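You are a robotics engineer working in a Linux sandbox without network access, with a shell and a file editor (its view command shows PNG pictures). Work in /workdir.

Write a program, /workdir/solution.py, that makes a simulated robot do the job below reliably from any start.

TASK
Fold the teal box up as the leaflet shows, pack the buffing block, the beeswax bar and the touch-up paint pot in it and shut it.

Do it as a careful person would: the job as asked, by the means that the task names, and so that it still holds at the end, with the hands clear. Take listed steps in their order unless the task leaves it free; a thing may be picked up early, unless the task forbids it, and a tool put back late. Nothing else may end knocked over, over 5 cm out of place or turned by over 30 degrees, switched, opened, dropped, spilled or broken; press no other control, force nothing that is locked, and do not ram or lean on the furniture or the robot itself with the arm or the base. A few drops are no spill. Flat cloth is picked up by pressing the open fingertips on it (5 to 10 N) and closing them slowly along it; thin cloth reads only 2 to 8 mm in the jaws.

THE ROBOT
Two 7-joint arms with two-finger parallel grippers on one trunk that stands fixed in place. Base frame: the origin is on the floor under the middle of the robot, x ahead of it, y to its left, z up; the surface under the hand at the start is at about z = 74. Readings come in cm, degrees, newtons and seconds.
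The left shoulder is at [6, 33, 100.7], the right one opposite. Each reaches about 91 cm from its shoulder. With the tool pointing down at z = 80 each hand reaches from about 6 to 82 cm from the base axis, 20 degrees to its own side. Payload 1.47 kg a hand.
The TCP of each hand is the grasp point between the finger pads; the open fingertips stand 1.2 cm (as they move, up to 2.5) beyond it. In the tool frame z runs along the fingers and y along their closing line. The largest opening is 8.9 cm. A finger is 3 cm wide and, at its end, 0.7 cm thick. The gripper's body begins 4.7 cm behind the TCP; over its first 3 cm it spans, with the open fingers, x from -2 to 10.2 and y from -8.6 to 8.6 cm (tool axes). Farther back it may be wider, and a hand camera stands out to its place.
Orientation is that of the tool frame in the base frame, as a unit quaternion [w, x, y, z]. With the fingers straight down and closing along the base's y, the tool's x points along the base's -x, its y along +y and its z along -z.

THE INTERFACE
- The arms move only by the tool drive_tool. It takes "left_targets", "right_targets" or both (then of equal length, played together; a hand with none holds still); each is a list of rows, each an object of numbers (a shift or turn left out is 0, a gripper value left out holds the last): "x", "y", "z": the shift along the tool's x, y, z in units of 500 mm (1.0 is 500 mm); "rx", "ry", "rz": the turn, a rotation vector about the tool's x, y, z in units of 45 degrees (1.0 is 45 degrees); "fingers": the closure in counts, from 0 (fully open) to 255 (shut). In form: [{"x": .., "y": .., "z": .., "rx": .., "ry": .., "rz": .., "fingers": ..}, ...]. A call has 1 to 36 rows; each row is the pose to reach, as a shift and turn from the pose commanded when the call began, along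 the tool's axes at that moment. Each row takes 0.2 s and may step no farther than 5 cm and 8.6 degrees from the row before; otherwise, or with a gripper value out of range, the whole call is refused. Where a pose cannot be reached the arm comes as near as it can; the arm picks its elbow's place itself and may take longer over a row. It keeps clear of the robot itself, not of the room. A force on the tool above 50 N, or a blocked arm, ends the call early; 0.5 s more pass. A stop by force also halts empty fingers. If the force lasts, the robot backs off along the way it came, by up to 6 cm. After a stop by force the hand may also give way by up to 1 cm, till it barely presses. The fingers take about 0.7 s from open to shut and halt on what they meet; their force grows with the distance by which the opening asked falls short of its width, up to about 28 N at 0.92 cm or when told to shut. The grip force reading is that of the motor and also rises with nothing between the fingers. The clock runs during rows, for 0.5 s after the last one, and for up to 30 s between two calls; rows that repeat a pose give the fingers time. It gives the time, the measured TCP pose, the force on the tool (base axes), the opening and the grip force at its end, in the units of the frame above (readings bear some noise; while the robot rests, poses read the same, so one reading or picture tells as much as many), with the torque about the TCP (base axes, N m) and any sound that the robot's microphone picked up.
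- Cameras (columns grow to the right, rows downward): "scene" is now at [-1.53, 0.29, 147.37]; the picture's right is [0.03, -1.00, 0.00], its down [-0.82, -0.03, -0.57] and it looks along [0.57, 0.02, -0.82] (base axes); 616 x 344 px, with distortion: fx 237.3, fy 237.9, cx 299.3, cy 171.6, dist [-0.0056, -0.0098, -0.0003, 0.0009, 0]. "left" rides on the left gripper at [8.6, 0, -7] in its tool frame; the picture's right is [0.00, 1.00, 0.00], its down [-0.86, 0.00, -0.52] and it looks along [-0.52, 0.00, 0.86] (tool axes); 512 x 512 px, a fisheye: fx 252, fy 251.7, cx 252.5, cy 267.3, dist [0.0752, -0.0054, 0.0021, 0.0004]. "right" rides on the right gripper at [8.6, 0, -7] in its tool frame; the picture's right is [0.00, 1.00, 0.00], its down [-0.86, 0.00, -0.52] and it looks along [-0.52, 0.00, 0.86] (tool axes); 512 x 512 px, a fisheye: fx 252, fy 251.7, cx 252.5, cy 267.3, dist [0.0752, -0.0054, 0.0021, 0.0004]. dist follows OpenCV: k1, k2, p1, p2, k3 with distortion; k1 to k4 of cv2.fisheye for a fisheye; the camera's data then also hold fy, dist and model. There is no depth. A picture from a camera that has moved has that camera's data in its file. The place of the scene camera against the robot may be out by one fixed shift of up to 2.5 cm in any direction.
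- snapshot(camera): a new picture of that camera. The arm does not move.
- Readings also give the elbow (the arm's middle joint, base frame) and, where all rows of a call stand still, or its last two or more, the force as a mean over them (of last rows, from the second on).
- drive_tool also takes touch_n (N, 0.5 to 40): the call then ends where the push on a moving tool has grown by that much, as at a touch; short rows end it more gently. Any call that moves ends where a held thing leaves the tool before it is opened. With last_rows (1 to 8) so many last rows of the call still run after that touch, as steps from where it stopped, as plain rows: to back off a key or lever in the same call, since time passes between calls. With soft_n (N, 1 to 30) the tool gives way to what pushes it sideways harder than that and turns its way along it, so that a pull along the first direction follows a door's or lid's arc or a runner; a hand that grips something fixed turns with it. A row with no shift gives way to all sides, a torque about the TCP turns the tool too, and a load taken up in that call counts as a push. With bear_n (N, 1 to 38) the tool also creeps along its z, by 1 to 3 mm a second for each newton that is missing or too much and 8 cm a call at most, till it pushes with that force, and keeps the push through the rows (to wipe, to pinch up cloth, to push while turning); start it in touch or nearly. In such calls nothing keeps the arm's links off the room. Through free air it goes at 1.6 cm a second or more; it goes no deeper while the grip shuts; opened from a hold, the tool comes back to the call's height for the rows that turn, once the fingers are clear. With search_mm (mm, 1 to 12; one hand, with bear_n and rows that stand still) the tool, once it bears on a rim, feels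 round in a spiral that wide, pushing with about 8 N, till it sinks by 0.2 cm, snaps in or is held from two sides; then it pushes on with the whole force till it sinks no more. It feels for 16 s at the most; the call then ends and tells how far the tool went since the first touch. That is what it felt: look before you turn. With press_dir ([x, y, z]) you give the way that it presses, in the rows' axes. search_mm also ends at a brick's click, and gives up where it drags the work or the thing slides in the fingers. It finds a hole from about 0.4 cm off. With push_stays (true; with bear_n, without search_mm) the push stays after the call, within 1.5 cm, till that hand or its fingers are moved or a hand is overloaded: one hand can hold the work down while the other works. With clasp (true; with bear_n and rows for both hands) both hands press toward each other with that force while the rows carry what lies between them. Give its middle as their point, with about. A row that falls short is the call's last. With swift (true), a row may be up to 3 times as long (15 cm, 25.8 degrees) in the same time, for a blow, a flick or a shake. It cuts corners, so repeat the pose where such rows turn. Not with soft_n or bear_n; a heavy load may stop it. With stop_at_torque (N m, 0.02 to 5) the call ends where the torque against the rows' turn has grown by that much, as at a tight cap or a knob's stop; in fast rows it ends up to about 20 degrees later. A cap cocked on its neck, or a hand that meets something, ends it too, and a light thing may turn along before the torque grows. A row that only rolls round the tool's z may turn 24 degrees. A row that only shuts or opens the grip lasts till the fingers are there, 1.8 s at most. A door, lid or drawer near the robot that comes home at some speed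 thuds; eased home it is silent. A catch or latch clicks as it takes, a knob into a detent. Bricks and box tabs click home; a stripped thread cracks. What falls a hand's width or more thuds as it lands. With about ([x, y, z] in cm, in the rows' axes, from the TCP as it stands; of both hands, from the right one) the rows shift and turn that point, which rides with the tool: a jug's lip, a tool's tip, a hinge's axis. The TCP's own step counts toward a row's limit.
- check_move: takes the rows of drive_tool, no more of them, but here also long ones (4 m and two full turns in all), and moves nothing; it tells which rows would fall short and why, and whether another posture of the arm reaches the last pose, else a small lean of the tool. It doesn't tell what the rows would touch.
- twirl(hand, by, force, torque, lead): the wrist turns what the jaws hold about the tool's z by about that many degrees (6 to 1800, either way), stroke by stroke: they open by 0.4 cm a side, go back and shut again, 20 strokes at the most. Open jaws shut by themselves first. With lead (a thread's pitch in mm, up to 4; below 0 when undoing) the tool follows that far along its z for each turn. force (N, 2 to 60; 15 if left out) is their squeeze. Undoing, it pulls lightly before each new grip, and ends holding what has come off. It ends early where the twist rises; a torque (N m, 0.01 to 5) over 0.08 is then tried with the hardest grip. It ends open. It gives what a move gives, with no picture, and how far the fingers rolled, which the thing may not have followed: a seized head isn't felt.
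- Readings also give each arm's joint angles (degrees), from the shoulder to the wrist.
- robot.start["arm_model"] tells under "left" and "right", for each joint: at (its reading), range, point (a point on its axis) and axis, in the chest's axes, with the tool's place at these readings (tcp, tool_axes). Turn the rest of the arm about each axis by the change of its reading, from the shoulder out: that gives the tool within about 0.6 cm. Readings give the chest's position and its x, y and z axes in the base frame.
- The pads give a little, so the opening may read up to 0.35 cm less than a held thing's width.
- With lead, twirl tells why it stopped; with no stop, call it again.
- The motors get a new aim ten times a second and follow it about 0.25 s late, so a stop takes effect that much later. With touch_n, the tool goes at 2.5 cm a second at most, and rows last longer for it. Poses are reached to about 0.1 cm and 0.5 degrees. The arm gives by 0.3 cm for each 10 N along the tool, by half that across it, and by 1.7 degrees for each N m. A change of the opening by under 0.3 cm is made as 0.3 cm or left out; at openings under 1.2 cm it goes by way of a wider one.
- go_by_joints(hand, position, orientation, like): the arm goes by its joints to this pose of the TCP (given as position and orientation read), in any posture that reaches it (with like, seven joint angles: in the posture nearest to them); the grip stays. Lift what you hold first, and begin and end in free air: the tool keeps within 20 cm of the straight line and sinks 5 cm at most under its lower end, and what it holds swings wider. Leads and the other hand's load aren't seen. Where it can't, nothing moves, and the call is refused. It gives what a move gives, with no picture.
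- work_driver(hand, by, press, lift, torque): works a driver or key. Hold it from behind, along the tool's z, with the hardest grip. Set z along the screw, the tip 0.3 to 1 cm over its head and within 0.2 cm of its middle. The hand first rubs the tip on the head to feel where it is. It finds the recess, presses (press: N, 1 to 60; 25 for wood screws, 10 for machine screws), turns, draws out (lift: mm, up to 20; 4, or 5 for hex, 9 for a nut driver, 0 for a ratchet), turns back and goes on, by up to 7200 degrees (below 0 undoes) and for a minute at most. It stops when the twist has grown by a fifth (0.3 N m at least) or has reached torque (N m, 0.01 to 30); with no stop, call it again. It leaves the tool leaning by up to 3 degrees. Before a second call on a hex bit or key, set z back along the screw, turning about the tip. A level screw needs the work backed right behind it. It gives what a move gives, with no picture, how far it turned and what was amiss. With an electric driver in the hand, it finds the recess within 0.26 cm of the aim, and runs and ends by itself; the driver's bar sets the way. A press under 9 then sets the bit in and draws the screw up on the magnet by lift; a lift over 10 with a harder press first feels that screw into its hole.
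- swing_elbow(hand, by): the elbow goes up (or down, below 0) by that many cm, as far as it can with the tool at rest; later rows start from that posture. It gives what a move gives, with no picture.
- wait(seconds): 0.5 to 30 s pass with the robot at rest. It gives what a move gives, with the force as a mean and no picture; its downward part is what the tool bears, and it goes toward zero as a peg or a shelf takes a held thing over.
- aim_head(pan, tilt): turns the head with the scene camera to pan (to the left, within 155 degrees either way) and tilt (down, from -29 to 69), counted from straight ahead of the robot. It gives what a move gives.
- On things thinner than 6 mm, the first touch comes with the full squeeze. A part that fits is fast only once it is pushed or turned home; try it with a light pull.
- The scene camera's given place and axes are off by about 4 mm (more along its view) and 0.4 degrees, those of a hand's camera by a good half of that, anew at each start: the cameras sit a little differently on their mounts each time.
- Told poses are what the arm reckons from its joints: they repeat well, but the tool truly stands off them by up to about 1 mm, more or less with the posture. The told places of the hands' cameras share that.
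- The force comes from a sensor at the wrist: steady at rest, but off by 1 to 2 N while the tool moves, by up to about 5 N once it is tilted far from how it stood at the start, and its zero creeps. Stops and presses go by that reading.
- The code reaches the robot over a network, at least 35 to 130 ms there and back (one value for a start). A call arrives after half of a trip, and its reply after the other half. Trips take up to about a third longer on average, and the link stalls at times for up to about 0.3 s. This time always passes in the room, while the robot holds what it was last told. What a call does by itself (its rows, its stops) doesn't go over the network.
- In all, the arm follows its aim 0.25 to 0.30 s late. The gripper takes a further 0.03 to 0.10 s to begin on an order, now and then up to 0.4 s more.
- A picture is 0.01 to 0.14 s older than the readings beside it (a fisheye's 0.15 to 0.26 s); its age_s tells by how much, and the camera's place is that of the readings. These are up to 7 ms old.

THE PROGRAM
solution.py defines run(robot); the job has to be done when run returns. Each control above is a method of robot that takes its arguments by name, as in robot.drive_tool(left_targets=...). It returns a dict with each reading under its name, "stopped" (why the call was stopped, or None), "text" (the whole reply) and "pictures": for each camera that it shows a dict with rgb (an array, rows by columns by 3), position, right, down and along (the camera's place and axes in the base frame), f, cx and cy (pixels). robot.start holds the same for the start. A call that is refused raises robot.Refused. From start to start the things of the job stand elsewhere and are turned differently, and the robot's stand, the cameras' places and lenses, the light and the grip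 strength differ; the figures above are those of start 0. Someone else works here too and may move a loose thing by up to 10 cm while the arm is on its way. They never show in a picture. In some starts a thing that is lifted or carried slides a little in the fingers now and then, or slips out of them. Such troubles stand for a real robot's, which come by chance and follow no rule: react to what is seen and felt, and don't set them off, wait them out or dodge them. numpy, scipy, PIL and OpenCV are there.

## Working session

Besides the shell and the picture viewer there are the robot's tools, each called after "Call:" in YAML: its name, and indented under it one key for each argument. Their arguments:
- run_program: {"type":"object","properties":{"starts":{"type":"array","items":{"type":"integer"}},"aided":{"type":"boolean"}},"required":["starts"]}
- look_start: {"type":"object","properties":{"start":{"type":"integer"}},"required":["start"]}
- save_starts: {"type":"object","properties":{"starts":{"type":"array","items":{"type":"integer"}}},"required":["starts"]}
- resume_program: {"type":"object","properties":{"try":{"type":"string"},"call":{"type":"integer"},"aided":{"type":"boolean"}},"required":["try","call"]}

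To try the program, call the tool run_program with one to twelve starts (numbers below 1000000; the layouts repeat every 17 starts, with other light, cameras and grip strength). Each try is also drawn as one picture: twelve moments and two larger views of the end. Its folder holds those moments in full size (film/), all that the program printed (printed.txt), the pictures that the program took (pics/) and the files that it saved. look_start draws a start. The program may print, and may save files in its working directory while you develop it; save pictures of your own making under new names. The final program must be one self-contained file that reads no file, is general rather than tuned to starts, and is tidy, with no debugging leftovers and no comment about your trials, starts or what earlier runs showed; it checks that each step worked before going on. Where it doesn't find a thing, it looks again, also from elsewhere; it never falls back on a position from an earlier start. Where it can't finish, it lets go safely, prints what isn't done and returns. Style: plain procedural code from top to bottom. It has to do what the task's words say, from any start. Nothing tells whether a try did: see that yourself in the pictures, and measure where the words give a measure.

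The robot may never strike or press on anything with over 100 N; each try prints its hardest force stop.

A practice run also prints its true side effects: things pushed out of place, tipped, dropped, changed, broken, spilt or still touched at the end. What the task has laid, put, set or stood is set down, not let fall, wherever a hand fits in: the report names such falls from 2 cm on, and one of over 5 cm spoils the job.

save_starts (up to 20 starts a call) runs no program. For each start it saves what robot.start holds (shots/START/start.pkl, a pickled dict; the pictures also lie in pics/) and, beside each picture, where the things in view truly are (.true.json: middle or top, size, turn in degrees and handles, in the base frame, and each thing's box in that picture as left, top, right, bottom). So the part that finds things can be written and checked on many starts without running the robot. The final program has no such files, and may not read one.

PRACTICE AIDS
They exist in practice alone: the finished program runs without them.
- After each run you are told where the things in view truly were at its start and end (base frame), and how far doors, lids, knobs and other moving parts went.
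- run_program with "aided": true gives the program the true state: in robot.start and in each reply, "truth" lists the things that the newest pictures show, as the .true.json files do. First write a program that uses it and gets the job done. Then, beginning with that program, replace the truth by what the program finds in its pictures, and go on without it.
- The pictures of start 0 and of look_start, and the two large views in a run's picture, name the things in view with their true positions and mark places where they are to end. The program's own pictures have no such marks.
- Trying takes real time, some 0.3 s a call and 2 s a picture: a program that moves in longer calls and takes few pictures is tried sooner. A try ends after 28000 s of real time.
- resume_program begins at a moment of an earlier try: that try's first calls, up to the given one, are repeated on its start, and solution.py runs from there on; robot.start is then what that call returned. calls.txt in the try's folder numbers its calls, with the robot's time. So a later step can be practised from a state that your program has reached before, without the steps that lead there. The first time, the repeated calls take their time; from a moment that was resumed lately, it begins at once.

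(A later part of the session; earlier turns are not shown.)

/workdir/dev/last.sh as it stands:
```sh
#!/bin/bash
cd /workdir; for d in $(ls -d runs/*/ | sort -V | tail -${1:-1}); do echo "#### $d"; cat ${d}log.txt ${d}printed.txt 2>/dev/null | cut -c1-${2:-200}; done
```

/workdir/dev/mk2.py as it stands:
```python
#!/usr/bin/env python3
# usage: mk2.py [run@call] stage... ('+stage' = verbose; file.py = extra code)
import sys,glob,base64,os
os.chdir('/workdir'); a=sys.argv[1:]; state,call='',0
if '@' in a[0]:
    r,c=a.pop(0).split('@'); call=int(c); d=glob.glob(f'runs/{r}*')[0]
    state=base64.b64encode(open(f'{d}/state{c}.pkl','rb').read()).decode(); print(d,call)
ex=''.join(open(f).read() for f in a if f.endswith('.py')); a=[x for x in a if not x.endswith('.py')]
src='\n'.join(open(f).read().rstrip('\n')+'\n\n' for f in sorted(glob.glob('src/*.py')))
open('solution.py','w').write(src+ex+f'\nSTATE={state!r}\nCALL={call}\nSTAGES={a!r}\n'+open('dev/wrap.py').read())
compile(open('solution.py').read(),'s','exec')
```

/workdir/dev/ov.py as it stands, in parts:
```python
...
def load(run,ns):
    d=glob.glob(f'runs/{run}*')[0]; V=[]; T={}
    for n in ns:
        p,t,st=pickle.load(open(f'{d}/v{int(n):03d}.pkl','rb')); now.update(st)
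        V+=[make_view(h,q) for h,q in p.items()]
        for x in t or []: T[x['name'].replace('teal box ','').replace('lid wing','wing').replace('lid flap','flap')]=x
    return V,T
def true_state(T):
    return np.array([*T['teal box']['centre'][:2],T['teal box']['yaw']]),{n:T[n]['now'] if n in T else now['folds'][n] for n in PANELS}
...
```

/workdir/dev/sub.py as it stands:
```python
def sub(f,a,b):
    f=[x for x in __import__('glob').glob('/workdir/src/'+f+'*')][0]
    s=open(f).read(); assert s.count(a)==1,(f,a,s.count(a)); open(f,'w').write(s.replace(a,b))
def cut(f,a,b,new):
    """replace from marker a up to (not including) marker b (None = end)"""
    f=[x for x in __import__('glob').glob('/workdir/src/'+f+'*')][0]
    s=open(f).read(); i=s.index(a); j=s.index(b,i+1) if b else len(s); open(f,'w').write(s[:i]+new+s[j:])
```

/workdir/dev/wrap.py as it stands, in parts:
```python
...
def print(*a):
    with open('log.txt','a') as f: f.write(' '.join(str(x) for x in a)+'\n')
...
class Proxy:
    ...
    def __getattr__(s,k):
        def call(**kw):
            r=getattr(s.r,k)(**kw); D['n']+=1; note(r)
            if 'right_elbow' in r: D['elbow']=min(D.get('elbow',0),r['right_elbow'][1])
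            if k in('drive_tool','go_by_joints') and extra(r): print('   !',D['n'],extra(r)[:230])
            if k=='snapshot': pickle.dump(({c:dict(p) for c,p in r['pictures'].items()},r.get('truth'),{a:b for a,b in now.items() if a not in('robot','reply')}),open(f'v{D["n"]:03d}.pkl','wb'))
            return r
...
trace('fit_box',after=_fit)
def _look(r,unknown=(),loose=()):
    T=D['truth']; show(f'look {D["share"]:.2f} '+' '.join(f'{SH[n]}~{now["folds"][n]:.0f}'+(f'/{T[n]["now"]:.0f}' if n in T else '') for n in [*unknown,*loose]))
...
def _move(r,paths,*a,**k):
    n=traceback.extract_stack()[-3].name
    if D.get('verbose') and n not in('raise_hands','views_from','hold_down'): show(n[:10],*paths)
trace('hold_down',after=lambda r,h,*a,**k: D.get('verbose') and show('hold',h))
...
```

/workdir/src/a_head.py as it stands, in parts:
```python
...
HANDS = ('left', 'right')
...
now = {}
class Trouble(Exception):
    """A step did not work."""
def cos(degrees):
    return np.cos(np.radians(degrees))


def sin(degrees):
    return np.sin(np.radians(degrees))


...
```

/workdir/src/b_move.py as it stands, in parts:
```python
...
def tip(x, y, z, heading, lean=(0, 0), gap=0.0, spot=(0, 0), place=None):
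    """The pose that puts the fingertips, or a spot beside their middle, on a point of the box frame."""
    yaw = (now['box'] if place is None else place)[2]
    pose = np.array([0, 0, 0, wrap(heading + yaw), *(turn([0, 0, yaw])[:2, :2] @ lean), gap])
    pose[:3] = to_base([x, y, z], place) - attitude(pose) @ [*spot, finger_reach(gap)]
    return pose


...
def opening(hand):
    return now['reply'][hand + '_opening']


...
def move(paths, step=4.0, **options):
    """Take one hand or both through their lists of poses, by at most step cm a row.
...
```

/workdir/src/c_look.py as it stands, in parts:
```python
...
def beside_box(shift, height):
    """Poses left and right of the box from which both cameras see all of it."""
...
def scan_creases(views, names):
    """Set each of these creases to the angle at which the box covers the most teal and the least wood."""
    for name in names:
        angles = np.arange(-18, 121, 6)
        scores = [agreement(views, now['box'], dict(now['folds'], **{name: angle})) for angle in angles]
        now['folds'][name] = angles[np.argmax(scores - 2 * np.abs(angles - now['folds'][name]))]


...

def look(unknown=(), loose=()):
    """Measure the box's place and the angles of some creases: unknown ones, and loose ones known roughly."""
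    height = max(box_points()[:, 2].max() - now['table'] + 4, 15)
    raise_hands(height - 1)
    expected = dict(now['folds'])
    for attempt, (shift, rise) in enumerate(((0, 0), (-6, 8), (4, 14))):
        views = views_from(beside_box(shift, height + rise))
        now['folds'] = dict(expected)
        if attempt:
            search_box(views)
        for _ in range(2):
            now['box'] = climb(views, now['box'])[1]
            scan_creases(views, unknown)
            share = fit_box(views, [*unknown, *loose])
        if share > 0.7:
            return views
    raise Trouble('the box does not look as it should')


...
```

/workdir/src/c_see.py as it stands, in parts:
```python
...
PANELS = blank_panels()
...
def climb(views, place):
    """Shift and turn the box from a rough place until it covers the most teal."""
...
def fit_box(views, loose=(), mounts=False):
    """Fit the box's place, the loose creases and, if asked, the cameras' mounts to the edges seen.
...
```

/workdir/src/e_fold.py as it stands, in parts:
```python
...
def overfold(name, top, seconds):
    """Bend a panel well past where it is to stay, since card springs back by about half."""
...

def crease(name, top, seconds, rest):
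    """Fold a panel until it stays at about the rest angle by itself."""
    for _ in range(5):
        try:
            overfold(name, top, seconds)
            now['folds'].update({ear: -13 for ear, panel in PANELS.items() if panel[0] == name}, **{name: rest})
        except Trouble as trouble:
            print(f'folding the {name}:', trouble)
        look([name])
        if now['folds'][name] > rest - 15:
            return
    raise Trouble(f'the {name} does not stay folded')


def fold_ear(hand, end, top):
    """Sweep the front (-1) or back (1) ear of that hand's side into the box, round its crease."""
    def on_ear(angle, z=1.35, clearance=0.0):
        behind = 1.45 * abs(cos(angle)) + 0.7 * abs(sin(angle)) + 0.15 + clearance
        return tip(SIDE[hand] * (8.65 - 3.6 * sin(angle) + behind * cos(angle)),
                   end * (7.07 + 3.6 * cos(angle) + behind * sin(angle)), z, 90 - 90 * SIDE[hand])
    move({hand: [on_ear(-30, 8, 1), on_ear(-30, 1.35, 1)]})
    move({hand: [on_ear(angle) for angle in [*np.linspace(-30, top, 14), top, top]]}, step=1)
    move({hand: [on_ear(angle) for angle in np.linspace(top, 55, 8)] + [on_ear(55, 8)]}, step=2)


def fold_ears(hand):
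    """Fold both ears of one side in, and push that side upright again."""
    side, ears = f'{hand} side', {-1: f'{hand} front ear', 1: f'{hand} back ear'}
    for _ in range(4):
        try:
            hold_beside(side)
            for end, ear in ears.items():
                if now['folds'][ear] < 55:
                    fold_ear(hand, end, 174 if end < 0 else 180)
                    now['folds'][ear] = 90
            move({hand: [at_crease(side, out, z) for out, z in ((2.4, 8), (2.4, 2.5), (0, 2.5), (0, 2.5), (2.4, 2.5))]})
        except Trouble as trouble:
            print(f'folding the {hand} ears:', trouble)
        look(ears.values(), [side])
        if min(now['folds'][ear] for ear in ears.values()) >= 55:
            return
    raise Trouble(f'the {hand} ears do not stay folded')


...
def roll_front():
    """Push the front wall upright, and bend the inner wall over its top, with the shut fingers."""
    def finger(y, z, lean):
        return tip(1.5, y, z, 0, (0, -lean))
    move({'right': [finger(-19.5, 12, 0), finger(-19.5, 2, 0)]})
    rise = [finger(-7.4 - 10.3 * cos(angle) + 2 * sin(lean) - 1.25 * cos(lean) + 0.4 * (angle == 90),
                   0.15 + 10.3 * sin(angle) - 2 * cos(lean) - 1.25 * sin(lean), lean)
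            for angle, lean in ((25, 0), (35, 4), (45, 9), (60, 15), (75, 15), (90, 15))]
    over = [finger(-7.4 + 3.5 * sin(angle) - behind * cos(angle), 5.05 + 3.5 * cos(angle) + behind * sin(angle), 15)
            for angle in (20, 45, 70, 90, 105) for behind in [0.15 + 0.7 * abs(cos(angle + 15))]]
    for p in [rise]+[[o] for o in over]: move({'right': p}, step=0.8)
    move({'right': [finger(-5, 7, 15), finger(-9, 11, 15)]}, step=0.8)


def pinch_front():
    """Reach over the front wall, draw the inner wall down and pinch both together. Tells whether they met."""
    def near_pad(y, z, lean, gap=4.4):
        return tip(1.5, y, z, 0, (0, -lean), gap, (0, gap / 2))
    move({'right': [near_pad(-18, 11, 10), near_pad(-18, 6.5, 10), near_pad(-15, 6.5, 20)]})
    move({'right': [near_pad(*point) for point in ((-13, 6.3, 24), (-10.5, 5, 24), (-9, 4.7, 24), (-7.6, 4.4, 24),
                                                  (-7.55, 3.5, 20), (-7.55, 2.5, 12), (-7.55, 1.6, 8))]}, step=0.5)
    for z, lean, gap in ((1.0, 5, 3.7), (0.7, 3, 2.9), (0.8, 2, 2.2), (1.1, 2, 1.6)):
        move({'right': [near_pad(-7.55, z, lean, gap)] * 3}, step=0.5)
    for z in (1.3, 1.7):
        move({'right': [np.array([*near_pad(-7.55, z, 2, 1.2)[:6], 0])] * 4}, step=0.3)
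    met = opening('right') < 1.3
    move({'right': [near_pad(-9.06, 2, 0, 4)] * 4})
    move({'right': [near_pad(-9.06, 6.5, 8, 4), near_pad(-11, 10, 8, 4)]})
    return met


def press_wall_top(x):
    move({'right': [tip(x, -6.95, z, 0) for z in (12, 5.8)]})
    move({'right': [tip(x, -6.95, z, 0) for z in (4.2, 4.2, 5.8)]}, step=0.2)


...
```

```bash
cd /workdir && cat > dev/t_look.py <<'E'
exec(open('dev/ov.py').read().split("if __name__")[0])
def test(run,n,unknown,loose,exp):
    V,T=load(run,[n-1,n]); b,f=true_state(T); now['folds']=dict(f,**exp); 
    for _ in range(2):
        now['box']=climb(V,now['box'])[1]; scan_creases(V,unknown); q=fit_box(V,[*unknown,*loose])
    print(run,n,round(q,2),now['box']-b,[(k,round(now['folds'][k]),round(f[k])) for k in [*unknown,*loose]])
if __name__=='__main__':
  for run,n,h in (('054',61,'left'),('054',76,'left'),('054',121,'left'),('055',63,'left'),('055',80,'right'),('056',63,'left'),('056',80,'right'),('056',144,'right')):
    e=[h+' front ear',h+' back ear']
    test(run,n,[h+' side'],e,{h+' side':90,e[0]:-22,e[1]:-22})
  V,T=load('054',[10,11])
  for h in HANDS:
    e=[h+' front ear',h+' back ear']
    test('054',11,[h+' side'],e,{h+' side':90,e[0]:-22,e[1]:-22})
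    test('054',11,[h+' wing'],[],{h+' wing':97})
    test('055',80,e,[],{e[0]:90,e[1]:90})
  test('054',11,['flap'],[],{'flap':55})
E
python3 dev/t_look.py
```

```text
054 61 1.0 [-0.04  0.06 -0.2 ] [('left side', 88, 88), ('left front ear', -13, -13), ('left back ear', -11, -13)]
054 76 0.98 [-0.08  0.09 -0.21] [('left side', 93, 92), ('left front ear', -30, -30), ('left back ear', -29, -30)]
054 121 0.99 [-0.04  0.11 -0.05] [('left side', 93, 93), ('left front ear', -33, -34), ('left back ear', -32, -34)]
055 63 0.98 [-0.1   0.05 -0.82] [('left side', 88, 87), ('left front ear', -13, -13), ('left back ear', -11, -13)]
055 80 0.98 [-0.1   0.13 -0.41] [('right side', 89, 88), ('right front ear', -16, -17), ('right back ear', -15, -17)]
056 63 0.97 [-0.02  0.06 -0.14] [('left side', 90, 89), ('left front ear', -20, -20), ('left back ear', -19, -20)]
056 80 0.97 [-0.05  0.09 -0.26] [('right side', 90, 90), ('right front ear', -25, -26), ('right back ear', -24, -26)]
056 144 0.98 [-0.02  0.11 -0.73] [('right side', 91, 92), ('right front ear', -30, -31), ('right back ear', -29, -31)]
054 11 0.95 [-0.1   0.2   0.26] [('left side', -2, 0), ('left front ear', -1, 0), ('left back ear', -4, 0)]
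054 11 0.95 [-0.06  0.2   0.24] [('left wing', -4, 0)]
055 80 0.96 [-0.1   0.15 -0.44] [('left front ear', -12, -13), ('left back ear', 90, -13)]
054 11 0.97 [-0.11  0.28  0.13] [('right side', -7, 0), ('right front ear', 1, 0), ('right back ear', 2, 0)]
054 11 0.95 [-0.05  0.22  0.37] [('right wing', -6, 0)]
055 80 0.98 [-0.1   0.13 -0.42] [('right front ear', -16, -17), ('right back ear', -15, -17)]
054 11 0.94 [-0.03  0.23  0.3 ] [('flap', -4, 0)]
```

```bash
cd /workdir && python3 - <<'E'
exec(open('dev/sub.py').read())
cut('e_','def crease(','def fold_ear(','''def crease(name, top, seconds, rest):
    """Fold a panel until it stays at about the rest angle by itself."""
    ears = [ear for ear, panel in PANELS.items() if panel[0] == name]
    for _ in range(5):
        try:
            overfold(name, top, seconds)
            now['folds'].update({ear: -22 for ear in ears}, **{name: rest})
        except Trouble as trouble:
            print(f'folding the {name}:', trouble)
        look([name], ears)
        if now['folds'][name] > rest - 15:
            return
    raise Trouble(f'the {name} does not stay folded')


''')
sub('e_',"look(ears.values(), [side])","look(ears.values(), [side], -6)")
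sub('c_look',"def look(unknown=(), loose=()):","def look(unknown=(), loose=(), ahead=0):")
sub('c_look',"beside_box(shift, height + rise))","beside_box(ahead + shift, height + rise))")
E
sed -i 's/def _look(r,unknown=(),loose=()):/def _look(r,unknown=(),loose=(),*a):/' dev/wrap.py
dev/mk2.py 054@45 "crease('left side',158,30,90)" "crease('right side',158,30,90)" "fold_ears('left')" "fold_ears('right')" "raise_front()" "+lock_front()"
```

```text
runs/054_start0 45
```

Call:
resume_program:
  try: "runs/054_start0"
  call: 45
  aided: true

```text
start 0: the program ran to its end; ended at 554 s after 223 calls; force stops 0; side effects: none; picture: runs/057_start0/film.png
truly, at the start (base frame, cm): teal box middle [48.9, 15.1, 74.1], turned -60.0 degrees; buffing block middle [52.1, -26.0, 75.9], turned 29.0 degrees; teal box inside top [49.1, 15.2, 74.3], turned -60.0 degrees; beeswax bar middle [47.6, -19.4, 75.9], turned 40.0 degrees; touch-up paint pot middle [43.1, -12.8, 76.1], turned 34.0 degrees; teal box left side middle [43.3, 24.6, 74.1], turned to 0.0 degrees (shut 90.0, open 0.0); teal box left front ear middle [34.7, 19.6, 74.1], turned to -0.0 degrees (shut 90.0, open 0.0); teal box front wall middle [40.4, 10.1, 74.1], turned to -0.0 degrees (shut 90.0, open 0.0); teal box wall top middle [38.1, 8.7, 74.1], turned to -0.0 degrees (shut 90.0, open 0.0); teal box inner wall middle [35.7, 7.4, 74.1], turned to 0.0 degrees (shut 90.0, open 0.0); small goods board middle [47.6, -19.4, 74.4], turned 34.0 degrees; teal box left back ear middle [51.8, 29.5, 74.1], turned to 0.0 degrees (shut 90.0, open 0.0); teal box back wall middle [57.4, 20.0, 74.1], turned to -0.0 degrees (shut 90.0, open 0.0); teal box right side middle [54.5, 5.5, 74.1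], turned to 0.0 degrees (shut 90.0, open 0.0); teal box right front ear middle [45.9, 0.5, 74.1], turned to -0.0 degrees (shut 90.0, open 0.0); teal box right back ear middle [62.9, 10.5, 74.1], turned to 0.0 degrees (shut 90.0, open 0.0)
truly, at the end (base frame, cm): teal box middle [37.9, 15.5, 74.1], turned -82.0 degrees; buffing block middle [52.1, -26.0, 75.9], turned 29.0 degrees; teal box inside top [38.1, 15.6, 74.3], turned -82.0 degrees; beeswax bar middle [47.6, -19.4, 75.9], turned 40.0 degrees; touch-up paint pot middle [43.1, -12.8, 76.1], turned 34.0 degrees; teal box right back ear middle [45.7, 10.6, 76.6], turned to 90.5 degrees (shut 90.0, open 0.0); teal box right side middle [39.1, 7.0, 76.6], turned to 89.7 degrees (shut 90.0, open 0.0); teal box left back ear middle [44.1, 22.4, 76.6], turned to 90.5 degrees (shut 90.0, open 0.0); teal box left lid wing middle [55.8, 28.1, 74.2], turned to 0.0 degrees (shut 90.0, open 0.0); teal box left side middle [36.8, 24.1, 76.6], turned to 89.6 degrees (shut 90.0, open 0.0); teal box right lid wing middle [58.5, 8.2, 74.2], turned to 0.0 degrees (shut 90.0, open 0.0); teal box back wall middle [47.7, 16.9, 74.2], turned to 0.0 degrees (shut 90.0, open 0.0); teal box right front ear middle [31.6, 8.9, 76.6], turned to 88.6 degrees (shut 90.0, open 0.0); teal box lid middle [56.9, 18.1, 74.2], turned to -0.0 degrees (shut 90.0, open 0.0); teal box inner wall middle [30.1, 14.5, 79.1], turned to 59.1 degrees (shut 90.0, open 0.0); teal box wall top middle [27.7, 14.1, 78.3], turned to 55.9 degrees (shut 90.0, open 0.0)
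truly, parts that move: teal box left side turns from 90 (shut) to 0 (open) degrees: 0 at the start, -0.1 to 149.4 on the way, 89.6 at the end; teal box left front ear turns from 90 (shut) to 0 (open) degrees: -0 at the start, -40.2 to 168.7 on the way, 88.4 at the end; teal box front wall turns from 90 (shut) to 0 (open) degrees: -0 at the start, -0 to 90.8 on the way, 51.6 at the end; teal box wall top turns from 90 (shut) to 0 (open) degrees: -0 at the start, -0 to 98.5 on the way, 55.9 at the end; teal box inner wall turns from 90 (shut) to 0 (open) degrees: 0 at the start, -1.6 to 106.9 on the way, 59.1 at the end; teal box left back ear turns from 90 (shut) to 0 (open) degrees: 0 at the start, -40.1 to 172 on the way, 90.5 at the end; teal box back wall turns from 90 (shut) to 0 (open) degrees: -0 at the start, -0.2 to 2.2 on the way, 0 at the end; teal box right side turns from 90 (shut) to 0 (open) degrees: 0 at the start, -0.1 to 150.9 on the way, 89.7 at the end
```

```bash
cd /workdir && dev/last.sh 1 | head -60
```

```text
#### runs/057_start0/
 63 look 0.97 LS~90/89 LF~-20/-20 LB~-19/-20 LS=89 LF=-20 LB=-20
== 63 crease('left side',158,30,90) t=152 cpu=0 elbow=-26
 81 look 0.97 RS~90/90 RF~-24/-24 RB~-23/-24 RS=90 RF=-24 RB=-24
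== 81 crease('right side',158,30,90) t=210 cpu=0 elbow=-26
101 look 0.98 LF~90/89 LB~91/91 LS~91/90 LF=89 LB=91
== 101 fold_ears('left') t=248 cpu=0 elbow=-28
119 look 0.98 RF~89/89 RB~96/91 RS~90/91 RF=89 RB=91
== 119 fold_ears('right') t=284 cpu=0 elbow=-28
135 look 0.96 FW~-1/0 WT~5/4 IW~3/-1 WT=4 off=(0.2,-0.0,0.1),0.5,t0
151 look 0.89 FW~22/23 WT~7/7 IW~4/0 FW=23 WT=7
== 151 raise_front() t=349 cpu=1 elbow=-28
157 hold       l:(0.0,3.5,0.4)F(-1,5,28)
158 roll_front r:(1.4,-19.6,2.1)F(-0,-0,-0)
159 roll_front FW=86 WT=14 IW=5 r:(1.5,-7.8,8.3)F(-0,-2,-0)
160 roll_front FW=90 r:(1.5,-7.0,8.6)F(0,-1,-0)
161 roll_front WT=27 IW=12 r:(1.5,-5.5,7.9)F(0,-4,0)
162 roll_front WT=52 r:(1.4,-4.3,6.6)F(1,-3,2)
163 roll_front WT=69 r:(1.5,-4.0,5.7)F(1,-2,4)
164 roll_front WT=85 IW=10 r:(1.5,-3.9,4.9)F(0,-1,4)
165 roll_front FW=50 WT=41 IW=1 off=(0.2,0.0,0.1),0.6,t0 r:(1.5,-9.1,11.1)F(-0,-0,-0)
166 pinch_fron FW=52 off=(0.2,0.0,0.1),0.6,t0 r:(1.5,-13.0,7.3)F(-0,-0,-0)o=4.35
167 pinch_fron FW=90 WT=98 IW=26 off=(0.2,0.0,0.1),0.6,t0 r:(1.4,-5.4,2.4)F(1,-2,6)o=4.56
   ! 168 stopped in row 4 (right hand): the held thing left the tool; the commanded pose is now the measured one
168 pinch_fron IW=40 off=(0.2,0.0,0.1),0.6,t0 r:(1.4,-5.7,1.5)F(0,-0,1)o=3.71
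   ! 169 stopped in row 4 (right hand): the held thing left the tool; the commanded pose is now the measured one
169 pinch_fron IW=53 r:(1.3,-5.9,1.1)F(-0,-0,0)o=2.96
170 pinch_fron IW=59 off=(0.3,-0.1,0.1),0.6,t0 r:(1.5,-6.4,1.1)F(0,1,3)o=2.48
171 pinch_fron WT=94 IW=65 off=(0.3,-0.3,0.2),0.6,t0 r:(1.5,-6.8,1.2)F(-0,-0,1)o=2.28
172 pinch_fron FW=89 WT=86 IW=78 off=(0.3,-0.3,0.3),0.6,t1 r:(1.5,-6.9,1.4)F(0,-1,1)o=2.01
173 pinch_fron WT=80 IW=87 BW=2 off=(0.3,-0.3,0.4),0.6,t2 r:(1.5,-7.0,1.7)F(0,-2,-1)o=1.8
174 pinch_fron FW=86 WT=78 IW=65 BW=0 off=(0.3,-0.7,0.1),-0.4,t0 r:(1.5,-7.1,2.1)F(0,1,1)o=4.01
175 pinch_fron FW=52 WT=56 IW=44 off=(0.3,-1.1,0.1),-0.4,t0 r:(1.5,-9.1,10.3)F(0,-0,-1)o=4.01
180 look 0.91 FW~50/52 WT~58/56 IW~36/44
185 hold       l:(-0.0,3.4,0.5)F(-1,4,27)
186 roll_front r:(1.5,-19.5,2.1)F(-0,0,-0)
187 roll_front r:(1.5,-7.7,8.2)F(-0,-0,-0)
188 roll_front r:(1.5,-6.9,8.7)F(-0,-0,-1)
189 roll_front r:(1.5,-5.3,7.9)F(0,-0,-0)
190 roll_front r:(1.5,-4.2,6.4)F(0,-0,-0)
191 roll_front r:(1.5,-3.9,5.4)F(-0,-0,-1)
192 roll_front r:(1.5,-3.9,4.7)F(-0,0,-0)
193 roll_front r:(1.5,-9.0,11.0)F(0,0,-1)
194 pinch_fron r:(1.5,-13.0,7.2)F(-0,-0,-0)o=4.45
195 pinch_fron LF=94 RF=95 FW=91 WT=81 IW=56 r:(1.3,-6.0,2.2)F(2,-11,6)o=4.96
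196 pinch_fron RF=92 WT=91 IW=66 r:(1.3,-6.5,1.3)F(1,-12,4)o=4.49
197 pinch_fron IW=69 r:(1.3,-6.6,1.3)F(4,-11,8)o=4.39
198 pinch_fron WT=86 IW=75 r:(1.3,-6.7,1.3)F(0,-5,5)o=4.32
199 pinch_fron WT=79 IW=86 r:(1.3,-6.8,1.4)F(-3,-3,1)o=4.05
200 pinch_fron LF=92 WT=76 IW=92 r:(1.3,-7.0,1.6)F(-3,-0,1)o=3.81
201 pinch_fron WT=74 IW=95 off=(0.2,-0.0,0.1),-0.1,t0 r:(1.3,-7.0,1.9)F(-3,-2,0)o=3.57
202 pinch_fron LF=90 RF=90 FW=88 WT=82 IW=73 off=(0.2,-0.0,0.1),-0.1,t0 r:(1.5,-7.0,2.3)F(0,-0,4)o=4.45
203 pinch_fron FW=52 WT=56 IW=52 off=(0.2,-0.0,0.1),-0.1,t0 r:(1.5,-9.0,10.3)F(-0,-0,-1)o=4.05
209 look 0.95 FW~49/52 WT~61/56 IW~48/52
215 hold       l:(0.0,3.4,0.4)F(-2,5,28)
216 roll_front r:(1.5,-19.6,2.0)F(-0,-0,-1)
217 roll_front r:(1.5,-7.8,8.3)F(-0,-0,-0)
218 roll_front r:(1.6,-7.0,8.6)F(-0,-0,-1)
219 roll_front r:(1.5,-5.4,8.0)F(0,-0,-1)
220 roll_front r:(1.5,-4.4,6.5)F(-0,0,-0)
```

```bash
cd /workdir && python3 - <<'E'
exec(open('dev/sub.py').read())
cut('e_',"def pinch_front","def press_wall_top",'''def pinch_front():
    """Reach over the front wall, draw the inner wall down and pinch both together. Tells whether they met.
    The fingers rise as they close, so that the tabs clear the floor, and then push the tabs into their slots."""
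    def near_pad(y, z, lean, gap=4.4):
        return tip(1.5, y, z, 0, (0, -lean), gap, (0, gap / 2))
    move({'right': [near_pad(-18, 11, 10), near_pad(-18, 6.5, 10), near_pad(-15, 6.5, 20)]})
    move({'right': [near_pad(*point) for point in ((-13, 6, 25), (-11, 4.4, 31), (-9, 4.2, 31), (-7.6, 4.1, 30),
                                                  (-7.55, 3.5, 20), (-7.55, 2.5, 12), (-7.55, 1.6, 8))]}, step=0.5)
    for z, lean, gap in ((1.0, 5, 3.7), (0.7, 3, 3.0), (1.05, 2, 2.6), (1.4, 2, 2.2), (1.7, 1, 1.8), (1.9, 0, 1.4)):
        move({'right': [near_pad(-7.55, z, lean, gap)] * 3}, step=0.5)
    for z in (2.0, 1.2, 1.8):
        move({'right': [np.array([*near_pad(-7.55, z, 0, 1)[:6], 0])] * 4}, step=0.3)
    met = opening('right') < 1.3
    move({'right': [near_pad(-9.06, 2, 0, 4)] * 4})
    move({'right': [near_pad(-9.06, 6.5, 8, 4), near_pad(-11, 10, 8, 4)]})
    return met


''')
sub('e_',"""    for p in [rise]+[[o] for o in over]: move({'right': p}, step=0.8)
    move({'right': [finger(-5, 7, 15), finger(-9, 11, 15)]}, step=0.8)""","    move({'right': rise + over + [finger(-5, 7, 15), finger(-9, 11, 15)]}, step=0.8)")
E
sed -i "s/show(n\[:10\],\*paths)/show(n[:10],*(HANDS if D.get('both') else paths))/" dev/wrap.py
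dev/mk2.py 057@151 "+D['both']=1; hold_beside('front wall'); roll_front(); print(pinch_front()); look(['front wall'])"
```

```text
runs/057_start0 151
```

Call:
resume_program:
  try: "runs/057_start0"
  call: 151
  aided: true

```text
start 0: the program ran to its end; ended at 403 s after 28 calls; force stops 0; side effects: none; picture: runs/058_start0/film.png
truly, at the start (base frame, cm): teal box middle [48.9, 15.1, 74.1], turned -60.0 degrees; buffing block middle [52.1, -26.0, 75.9], turned 29.0 degrees; teal box inside top [49.1, 15.2, 74.3], turned -60.0 degrees; beeswax bar middle [47.6, -19.4, 75.9], turned 40.0 degrees; touch-up paint pot middle [43.1, -12.8, 76.1], turned 34.0 degrees; teal box left side middle [43.3, 24.6, 74.1], turned to 0.0 degrees (shut 90.0, open 0.0); teal box left front ear middle [34.7, 19.6, 74.1], turned to -0.0 degrees (shut 90.0, open 0.0); teal box front wall middle [40.4, 10.1, 74.1], turned to -0.0 degrees (shut 90.0, open 0.0); teal box wall top middle [38.1, 8.7, 74.1], turned to -0.0 degrees (shut 90.0, open 0.0); teal box inner wall middle [35.7, 7.4, 74.1], turned to 0.0 degrees (shut 90.0, open 0.0); small goods board middle [47.6, -19.4, 74.4], turned 34.0 degrees; teal box left back ear middle [51.8, 29.5, 74.1], turned to 0.0 degrees (shut 90.0, open 0.0); teal box back wall middle [57.4, 20.0, 74.1], turned to -0.0 degrees (shut 90.0, open 0.0); teal box right side middle [54.5, 5.5, 74.1], turned to 0.0 degrees (shut 90.0, open 0.0); teal box right front ear middle [45.9, 0.5, 74.1], turned to -0.0 degrees (shut 90.0, open 0.0); teal box right back ear middle [62.9, 10.5, 74.1], turned to 0.0 degrees (shut 90.0, open 0.0)
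truly, at the end (base frame, cm): teal box middle [41.0, 16.2, 74.1], turned -81.0 degrees; buffing block middle [52.1, -26.0, 75.9], turned 29.0 degrees; teal box inside top [41.2, 16.2, 74.3], turned -81.0 degrees; beeswax bar middle [47.6, -19.4, 75.9], turned 40.0 degrees; touch-up paint pot middle [43.1, -12.8, 76.1], turned 34.0 degrees; teal box right back ear middle [48.9, 11.4, 76.5], turned to 90.9 degrees (shut 90.0, open 0.0); teal box right side middle [42.3, 7.6, 76.6], turned to 90.6 degrees (shut 90.0, open 0.0); teal box left back ear middle [47.1, 23.1, 76.5], turned to 90.9 degrees (shut 90.0, open 0.0); teal box left side middle [39.7, 24.7, 76.6], turned to 89.9 degrees (shut 90.0, open 0.0); teal box left lid wing middle [58.7, 29.0, 74.2], turned to 0.0 degrees (shut 90.0, open 0.0); teal box wall top middle [34.0, 15.1, 79.0], turned to 77.3 degrees (shut 90.0, open 0.0); teal box back wall middle [50.8, 17.6, 74.2], turned to 0.0 degrees (shut 90.0, open 0.0); teal box right lid wing middle [61.8, 9.2, 74.2], turned to 0.0 degrees (shut 90.0, open 0.0); teal box inner wall middle [34.4, 15.1, 76.7], turned to 101.6 degrees (shut 90.0, open 0.0); teal box front wall middle [33.7, 15.0, 76.6], turned to 89.6 degrees (shut 90.0, open 0.0); teal box lid middle [59.9, 19.1, 74.2], turned to -0.0 degrees (shut 90.0, open 0.0)
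truly, parts that move: teal box left side turns from 90 (shut) to 0 (open) degrees: 0 at the start, -0.1 to 149.4 on the way, 89.9 at the end; teal box left front ear turns from 90 (shut) to 0 (open) degrees: -0 at the start, -40.2 to 168.7 on the way, 89.6 at the end; teal box front wall turns from 90 (shut) to 0 (open) degrees: -0 at the start, -0 to 90.5 on the way, 89.6 at the end; teal box wall top turns from 90 (shut) to 0 (open) degrees: -0 at the start, -0 to 98.5 on the way, 77.3 at the end; teal box inner wall turns from 90 (shut) to 0 (open) degrees: 0 at the start, -1.6 to 109.1 on the way, 101.6 at the end; teal box left back ear turns from 90 (shut) to 0 (open) degrees: 0 at the start, -40.1 to 172 on the way, 90.9 at the end; teal box back wall turns from 90 (shut) to 0 (open) degrees: -0 at the start, -0.2 to 2.2 on the way, 0 at the end; teal box right side turns from 90 (shut) to 0 (open) degrees: 0 at the start, -0.1 to 150.9 on the way, 90.6 at the end
```

```bash
cd /workdir && dev/last.sh 1 | head -60
```

```text
#### runs/058_start0/
157 hold       LS=90 RS=91 LF=88 RF=88 LB=91 RB=91 FW=23 WT=7 l:(-0.0,3.5,0.5)F(0,5,27)
158 roll_front l:(-0.0,3.5,0.5)F(0,5,27) r:(1.5,-19.7,2.1)F(0,-0,-0)
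160 roll_front FW=46 WT=37 l:(-0.0,3.5,0.5)F(0,5,27) r:(1.6,-8.9,11.0)F(-0,-0,-1)
161 pinch_fron FW=55 l:(-0.0,3.4,0.4)F(0,5,26) r:(1.5,-13.0,7.3)F(-0,-1,-0)o=4.35
162 pinch_fron FW=90 WT=98 IW=27 l:(-0.0,3.4,0.4)F(1,5,27) r:(1.4,-5.4,2.4)F(2,-4,9)o=4.69
163 pinch_fron IW=40 l:(-0.0,3.4,0.4)F(1,5,27) r:(1.3,-5.7,1.5)F(0,-3,6)o=3.77
164 pinch_fron IW=50 l:(-0.0,3.4,0.4)F(0,5,27) r:(1.3,-6.0,1.2)F(-0,-3,6)o=3.09
165 pinch_fron IW=56 l:(-0.0,3.4,0.4)F(0,5,27) r:(1.4,-6.2,1.1)F(-3,0,-0)o=2.69
166 pinch_fron IW=62 off=(0.2,-0.1,0.1),0.6,t0 l:(-0.0,3.4,0.4)F(0,4,27) r:(1.5,-6.4,1.2)F(-3,1,-3)o=2.31
167 pinch_fron WT=96 off=(0.2,-0.1,0.3),0.6,t1 l:(-0.0,3.4,0.5)F(0,4,28) r:(1.5,-6.5,1.5)F(-3,3,-6)o=2.28
168 pinch_fron WT=91 IW=70 BW=2 off=(0.2,-0.1,0.4),0.6,t2 l:(0.0,3.4,0.5)F(-0,2,30) r:(1.6,-6.6,1.8)F(-3,4,-6)o=2.18
169 pinch_fron WT=69 IW=109 off=(0.2,-0.2,0.3),0.6,t1 l:(0.0,3.3,0.5)F(-0,2,31) r:(1.5,-7.2,1.8)F(3,-1,-6)o=1.05
170 pinch_fron WT=72 off=(0.2,-0.2,0.1),0.6,t0 l:(0.0,3.3,0.4)F(-1,3,29) r:(1.5,-7.3,1.5)F(6,-6,2)o=0.92
171 pinch_fron off=(0.2,-0.2,0.2),0.6,t1 l:(-0.0,3.3,0.5)F(-1,2,29) r:(1.5,-7.2,1.6)F(1,-3,-6)o=0.92
172 pinch_fron WT=77 IW=102 off=(0.2,-0.2,0.1),0.6,t0 l:(-0.0,3.3,0.4)F(-1,3,29) r:(1.5,-7.1,2.0)F(0,0,-0)o=4.05
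173 pinch_fron off=(0.2,-0.2,0.1),0.6,t0 l:(-0.0,3.3,0.4)F(-1,3,28) r:(1.6,-9.1,10.3)F(-0,-0,-0)o=4.05
True
179 look 0.82 FW~109/90 BW=0
== 179 D['both']=1; hold_beside('front wall');  t=403 cpu=0 elbow=-25
```

```bash
cd /workdir && cat > dev/x_pinch.py <<'E'
def near_pad(y, z, lean, gap=4.4):
    return tip(1.5, y, z, 0, (0, -lean), gap, (0, gap / 2))
def closing(steps,shuts):
    for z, lean, gap in steps:
        move({'right': [near_pad(-7.55, z, lean, gap)] * 3}, step=0.5)
    for z,lean in shuts:
        move({'right': [np.array([*near_pad(-7.55, z, lean, 1)[:6], 0])] * 4}, step=0.3)
    move({'right': [near_pad(-9.06, 2, 0, 4)] * 4})
    move({'right': [near_pad(-9.06, 6.5, 8, 4), near_pad(-11, 10, 8, 4)]})
E
python3 - <<'E'
import pickle,glob
exec(open('src/a_head.py').read()); exec(open('src/b_move.py').read())
st=pickle.load(open('runs/058_start0/../057_start0/state151.pkl','rb')); now.update(st)
st['pose']['right']=tip(1.5,-7.55,1.6,0,(0,-8),4.4,(0,2.2)); st['gap']['right']=4.4
st['pose']['left']=tip(0,3.5,-1,90,(0,15))
pickle.dump(st,open('runs/058_start0/state162.pkl','wb'))
E
dev/mk2.py 058@162 dev/x_pinch.py "+closing([(1,2,3.7),(.75,-3,3.0),(.8,0,2.6),(.85,5,2.2),(.95,9,1.8),(1.1,9,1.4)],[(1.5,5),(1.7,0),(1.1,0),(1.5,0)])"
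```

```text
runs/058_start0 162
```

Call:
resume_program:
  try: "runs/058_start0"
  call: 162
  aided: true

```text
start 0: the program ran to its end; ended at 382 s after 2 calls; force stops 0; side effects: care box is still touched; care box front is still touched; care box inner is still touched; picture: runs/059_start0/film.png
truly, at the start (base frame, cm): teal box middle [48.9, 15.1, 74.1], turned -60.0 degrees; buffing block middle [52.1, -26.0, 75.9], turned 29.0 degrees; teal box inside top [49.1, 15.2, 74.3], turned -60.0 degrees; beeswax bar middle [47.6, -19.4, 75.9], turned 40.0 degrees; touch-up paint pot middle [43.1, -12.8, 76.1], turned 34.0 degrees; teal box left side middle [43.3, 24.6, 74.1], turned to 0.0 degrees (shut 90.0, open 0.0); teal box left front ear middle [34.7, 19.6, 74.1], turned to -0.0 degrees (shut 90.0, open 0.0); teal box front wall middle [40.4, 10.1, 74.1], turned to -0.0 degrees (shut 90.0, open 0.0); teal box wall top middle [38.1, 8.7, 74.1], turned to -0.0 degrees (shut 90.0, open 0.0); teal box inner wall middle [35.7, 7.4, 74.1], turned to 0.0 degrees (shut 90.0, open 0.0); small goods board middle [47.6, -19.4, 74.4], turned 34.0 degrees; teal box left back ear middle [51.8, 29.5, 74.1], turned to 0.0 degrees (shut 90.0, open 0.0); teal box back wall middle [57.4, 20.0, 74.1], turned to -0.0 degrees (shut 90.0, open 0.0); teal box right side middle [54.5, 5.5, 74.1], turned to 0.0 degrees (shut 90.0, open 0.0); teal box right front ear middle [45.9, 0.5, 74.1], turned to -0.0 degrees (shut 90.0, open 0.0); teal box right back ear middle [62.9, 10.5, 74.1], turned to 0.0 degrees (shut 90.0, open 0.0)
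truly, at the end (base frame, cm): teal box middle [41.7, 16.1, 74.1], turned -81.0 degrees; buffing block middle [52.1, -26.0, 75.9], turned 29.0 degrees; teal box inside top [41.8, 16.1, 74.3], turned -81.0 degrees; beeswax bar middle [47.6, -19.4, 75.9], turned 40.0 degrees; touch-up paint pot middle [43.1, -12.8, 76.1], turned 34.0 degrees; teal box inner wall middle [36.3, 15.2, 76.8], turned to 49.3 degrees (shut 90.0, open 0.0); teal box wall top middle [34.7, 15.0, 78.9], turned to 98.0 degrees (shut 90.0, open 0.0); teal box front wall middle [34.4, 14.9, 76.6], turned to 90.5 degrees (shut 90.0, open 0.0); teal box right front ear middle [35.5, 9.4, 76.5], turned to 90.0 degrees (shut 90.0, open 0.0); teal box back wall middle [51.4, 17.6, 74.1], turned to 0.2 degrees (shut 90.0, open 0.0); teal box left back ear middle [47.7, 23.0, 76.5], turned to 90.9 degrees (shut 90.0, open 0.0); teal box right back ear middle [49.5, 11.3, 76.5], turned to 91.0 degrees (shut 90.0, open 0.0); teal box left front ear middle [33.8, 20.6, 76.5], turned to 90.0 degrees (shut 90.0, open 0.0); teal box left side middle [40.4, 24.6, 76.6], turned to 90.0 degrees (shut 90.0, open 0.0); teal box right side middle [43.0, 7.5, 76.6], turned to 90.7 degrees (shut 90.0, open 0.0); teal box lid middle [60.6, 19.0, 74.2], turned to -0.1 degrees (shut 90.0, open 0.0)
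truly, parts that move: teal box left side turns from 90 (shut) to 0 (open) degrees: 0 at the start, 0 to 90 on the way, 90 at the end; teal box left front ear turns from 90 (shut) to 0 (open) degrees: -0 at the start, -0 to 90 on the way, 90 at the end; teal box front wall turns from 90 (shut) to 0 (open) degrees: -0 at the start, -0 to 90.5 on the way, 90.5 at the end; teal box wall top turns from 90 (shut) to 0 (open) degrees: -0 at the start, -0 to 98.5 on the way, 98 at the end; teal box inner wall turns from 90 (shut) to 0 (open) degrees: 0 at the start, 0 to 49.3 on the way, 49.3 at the end; teal box left back ear turns from 90 (shut) to 0 (open) degrees: 0 at the start, 0 to 91 on the way, 90.9 at the end; teal box back wall turns from 90 (shut) to 0 (open) degrees: -0 at the start, -0 to 0.2 on the way, 0.2 at the end; teal box right side turns from 90 (shut) to 0 (open) degrees: 0 at the start, 0 to 90.7 on the way, 90.7 at the end
```

```bash
cd /workdir && dev/last.sh 1 | head -60
```

```text
#### runs/059_start0/
163 closing    LS=90 RS=91 LF=90 RF=90 LB=91 RB=91 FW=90 WT=98 IW=41 r:(1.3,-5.7,1.5)F(-0,-3,6)o=3.77
   ! 164 right hand out of reach, approached as far as the arm can: row 1 (row 1: the arm would meet the other arm; short by 0.3 cm and 3.0 degrees)
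FAILED 164 Traceback (most recent call last):
  File "solution.py", line 943, in run
    exec(stage,globals())
    ~~~~^^^^^^^^^^^^^^^^^
  File "<string>", line 1, in <module>
  File "solution.py", line 874, in closing
    move({'right': [near_pad(-7.55, z, lean, gap)] * 3}, step=0.5)
    ~~~~^^^^^^^^^^^^^^^^^^^^^^^^^^^^^^^^^^^^^^^^^^^^^^^^^^^^^^^^^^
  File "solution.py", line 922, in g
    r=f(*a,**k)
  File "solution.py", line 158, in move
    raise Trouble('a pose is out of reach')
<run_path>.Trouble: a pose is out of reach

[[11.5, 19.5, 8.1, 127.0, 5.5, 45.0, 23.8], [77.3, 33.3, -21.7, 107.1, 17.4, 42.6, 127.3]]
```

```bash
cd /workdir && dev/mk2.py 058@162 dev/x_pinch.py "+closing([(1,2,3.7),(.7,0,3.0),(.7,3,2.6),(.75,7,2.2),(.8,11,1.8),(1.0,11,1.4)],[(1.4,6),(1.7,0),(1.1,0),(1.5,0)])"
```

```text
runs/058_start0 162
```

Call:
resume_program:
  try: "runs/058_start0"
  call: 162
  aided: true

```text
start 0: the program ran to its end; ended at 398 s after 12 calls; force stops 0; side effects: care box is still touched; picture: runs/060_start0/film.png
truly, at the start (base frame, cm): teal box middle [48.9, 15.1, 74.1], turned -60.0 degrees; buffing block middle [52.1, -26.0, 75.9], turned 29.0 degrees; teal box inside top [49.1, 15.2, 74.3], turned -60.0 degrees; beeswax bar middle [47.6, -19.4, 75.9], turned 40.0 degrees; touch-up paint pot middle [43.1, -12.8, 76.1], turned 34.0 degrees; teal box left side middle [43.3, 24.6, 74.1], turned to 0.0 degrees (shut 90.0, open 0.0); teal box left front ear middle [34.7, 19.6, 74.1], turned to -0.0 degrees (shut 90.0, open 0.0); teal box front wall middle [40.4, 10.1, 74.1], turned to -0.0 degrees (shut 90.0, open 0.0); teal box wall top middle [38.1, 8.7, 74.1], turned to -0.0 degrees (shut 90.0, open 0.0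); teal box inner wall middle [35.7, 7.4, 74.1], turned to 0.0 degrees (shut 90.0, open 0.0); small goods board middle [47.6, -19.4, 74.4], turned 34.0 degrees; teal box left back ear middle [51.8, 29.5, 74.1], turned to 0.0 degrees (shut 90.0, open 0.0); teal box back wall middle [57.4, 20.0, 74.1], turned to -0.0 degrees (shut 90.0, open 0.0); teal box right side middle [54.5, 5.5, 74.1], turned to 0.0 degrees (shut 90.0, open 0.0); teal box right front ear middle [45.9, 0.5, 74.1], turned to -0.0 degrees (shut 90.0, open 0.0); teal box right back ear middle [62.9, 10.5, 74.1], turned to 0.0 degrees (shut 90.0, open 0.0)
truly, at the end (base frame, cm): teal box middle [40.6, 15.7, 74.1], turned -81.0 degrees; teal box inside top [40.8, 15.7, 74.3], turned -81.0 degrees; touch-up paint pot middle [43.1, -12.8, 76.1], turned 34.0 degrees; teal box back wall middle [50.3, 17.1, 74.1], turned to 0.0 degrees (shut 90.0, open 0.0); teal box left back ear middle [46.7, 22.6, 76.6], turned to 90.7 degrees (shut 90.0, open 0.0); teal box right back ear middle [48.5, 10.9, 76.5], turned to 90.8 degrees (shut 90.0, open 0.0); teal box inner wall middle [32.6, 14.5, 79.8], turned to 41.6 degrees (shut 90.0, open 0.0); teal box wall top middle [30.5, 14.2, 78.3], turned to 56.3 degrees (shut 90.0, open 0.0); teal box left side middle [39.3, 24.3, 76.6], turned to 89.7 degrees (shut 90.0, open 0.0); teal box right side middle [41.9, 7.2, 76.6], turned to 90.5 degrees (shut 90.0, open 0.0); teal box front wall middle [31.8, 14.4, 76.1], turned to 51.8 degrees (shut 90.0, open 0.0); teal box right front ear middle [34.4, 9.0, 76.5], turned to 88.9 degrees (shut 90.0, open 0.0); teal box left front ear middle [32.7, 20.3, 76.6], turned to 88.7 degrees (shut 90.0, open 0.0); teal box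 lid middle [59.5, 18.5, 74.2], turned to 0.0 degrees (shut 90.0, open 0.0); teal box left lid wing middle [58.4, 28.5, 74.2], turned to 0.0 degrees (shut 90.0, open 0.0); teal box right lid wing middle [61.3, 8.6, 74.2], turned to 0.0 degrees (shut 90.0, open 0.0)
truly, parts that move: teal box left side turns from 90 (shut) to 0 (open) degrees: 0 at the start, 0 to 90 on the way, 89.7 at the end; teal box left front ear turns from 90 (shut) to 0 (open) degrees: -0 at the start, -0 to 90 on the way, 88.7 at the end; teal box front wall turns from 90 (shut) to 0 (open) degrees: -0 at the start, -0 to 90.5 on the way, 51.8 at the end; teal box wall top turns from 90 (shut) to 0 (open) degrees: -0 at the start, -0 to 98.5 on the way, 56.3 at the end; teal box inner wall turns from 90 (shut) to 0 (open) degrees: 0 at the start, 0 to 75.8 on the way, 41.6 at the end; teal box left back ear turns from 90 (shut) to 0 (open) degrees: 0 at the start, 0 to 90.9 on the way, 90.7 at the end; teal box back wall turns from 90 (shut) to 0 (open) degrees: -0 at the start, -0.2 to 2.2 on the way, 0 at the end; teal box right side turns from 90 (shut) to 0 (open) degrees: 0 at the start, 0 to 90.7 on the way, 90.5 at the end
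```

```bash
cd /workdir && dev/last.sh 1 | head -60
```

```text
#### runs/060_start0/
163 closing    LS=90 RS=91 LF=90 RF=90 LB=91 RB=91 FW=90 WT=98 IW=41 r:(1.3,-5.7,1.5)F(-0,-4,6)o=3.71
   ! 164 stopped in row 3 (right hand): the held thing left the tool; the commanded pose is now the measured one
164 closing    IW=51 off=(0.2,0.0,0.1),0.6,t0 r:(1.4,-6.0,1.2)F(-0,0,-0)o=3.09
   ! 165 stopped in row 4 (right hand): the held thing left the tool; the commanded pose is now the measured one
165 closing    IW=57 off=(0.2,0.1,0.1),0.6,t0 r:(1.3,-6.1,1.0)F(-0,0,0)o=2.65
166 closing    IW=60 off=(0.3,-0.1,0.1),0.6,t0 r:(1.5,-6.4,1.0)F(0,0,3)o=2.41
167 closing    IW=63 off=(0.4,-0.2,0.2),-0.4,t0 r:(1.5,-6.6,1.1)F(-0,0,2)o=2.28
168 closing    WT=94 IW=66 off=(0.4,-0.5,0.2),-0.4,t0 r:(1.5,-7.0,1.1)F(-0,0,-1)o=2.24
169 closing    off=(0.3,-0.6,0.4),-0.4,t2 r:(1.5,-7.0,1.5)F(-0,2,1)o=2.21
170 closing    IW=68 BW=2 off=(0.4,-0.6,0.4),-0.4,t2 r:(1.5,-7.1,1.8)F(1,-1,2)o=2.18
171 closing    WT=92 BW=0 off=(0.3,-0.6,0.2),-0.4,t0 r:(1.4,-7.1,1.3)F(1,-2,4)o=2.18
172 closing    FW=89 WT=87 IW=76 off=(0.4,-0.6,0.3),0.6,t1 r:(1.5,-7.1,1.5)F(-1,-1,1)o=2.04
173 closing    FW=87 WT=81 IW=60 off=(0.4,-0.8,0.1),0.6,t0 r:(1.6,-7.1,2.1)F(1,1,1)o=4.05
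174 closing    FW=52 WT=56 IW=42 off=(0.3,-1.1,0.1),0.6,t0 r:(1.6,-9.1,10.2)F(0,-1,-0)o=4.05
== 174 closing([(1,2,3.7),(.7,0,3.0),(.7,3,2.6) t=398 cpu=0 elbow=-20
```

```bash
cd /workdir && sed -i "s/print('   !',D\['n'\],extra(r)\[:230\])/print('   !',D['n'],extra(r).replace('the commanded pose is now the measured one','').replace('(the readings are from after the stop)','')[:230],fmt(r['left_wrist_force'],0),fmt(r['right_wrist_force'],0))/" dev/wrap.py
cat >> dev/x_pinch.py <<'E'
def far_pad(angle, radius, lean):
    y, z = -6.76 + radius*cos(angle) + .15*sin(angle), 5.16 - radius*sin(angle) + .15*cos(angle)
    gap = (y + 7.55) / cos(lean)
    return near_pad(-7.55, z - gap*sin(lean), lean, gap)
def roll2():
    def finger(y, z, lean):
        return tip(1.5, y, z, 0, (0, -lean))
    move({'right': [finger(-19.5, 12, 0), finger(-19.5, 2, 0)]})
    rise = [finger(-7.4 - 10.3 * cos(angle) + 2 * sin(lean) - 1.25 * cos(lean) + 0.4 * (angle == 90),
                   0.15 + 10.3 * sin(angle) - 2 * cos(lean) - 1.25 * sin(lean), lean)
            for angle, lean in ((25, 0), (35, 4), (45, 9), (60, 15), (75, 15), (90, 15))]
    over = [finger(-7.4 + 3.5 * sin(angle) - behind * cos(angle), 5.05 + 3.5 * cos(angle) + behind * sin(angle), 15)
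            for angle in (20, 45, 70, 93) for behind in [0.15 + 0.7 * abs(cos(angle + 15))]]
    move({'right': rise + over}, step=0.8)
    move({'right': [finger(-5, 7, 15), finger(-9, 11, 15)]}, step=0.8)
def pinch2(path):
    g=5.3
    move({'right': [near_pad(-19, 11, 10,g), near_pad(-19, 6.5, 10,g), near_pad(-15.5, 6, 20,g)]})
    move({'right': [near_pad(*point,g) for point in ((-13.5, 5.6, 25), (-11, 4.4, 29), (-9, 4.2, 29), (-7.6, 4.1, 26))]}, step=0.5)
    for p in path: move({'right': [far_pad(*p)]*3}, step=.5)
E
dev/mk2.py 057@151 dev/x_pinch.py "+hold_beside('front wall'); roll2(); pinch2([(0,4.2,18),(15,4.2,14),(30,4.1,11),(40,4,9),(50,3.9,7),(58,3.8,5),(66,3.7,3),(74,3.6,2),(82,3.5,1)]); closing([],[(1.8,0),(2.1,0),(1.2,0),(1.7,0)])"
```

```text
runs/057_start0 151
```

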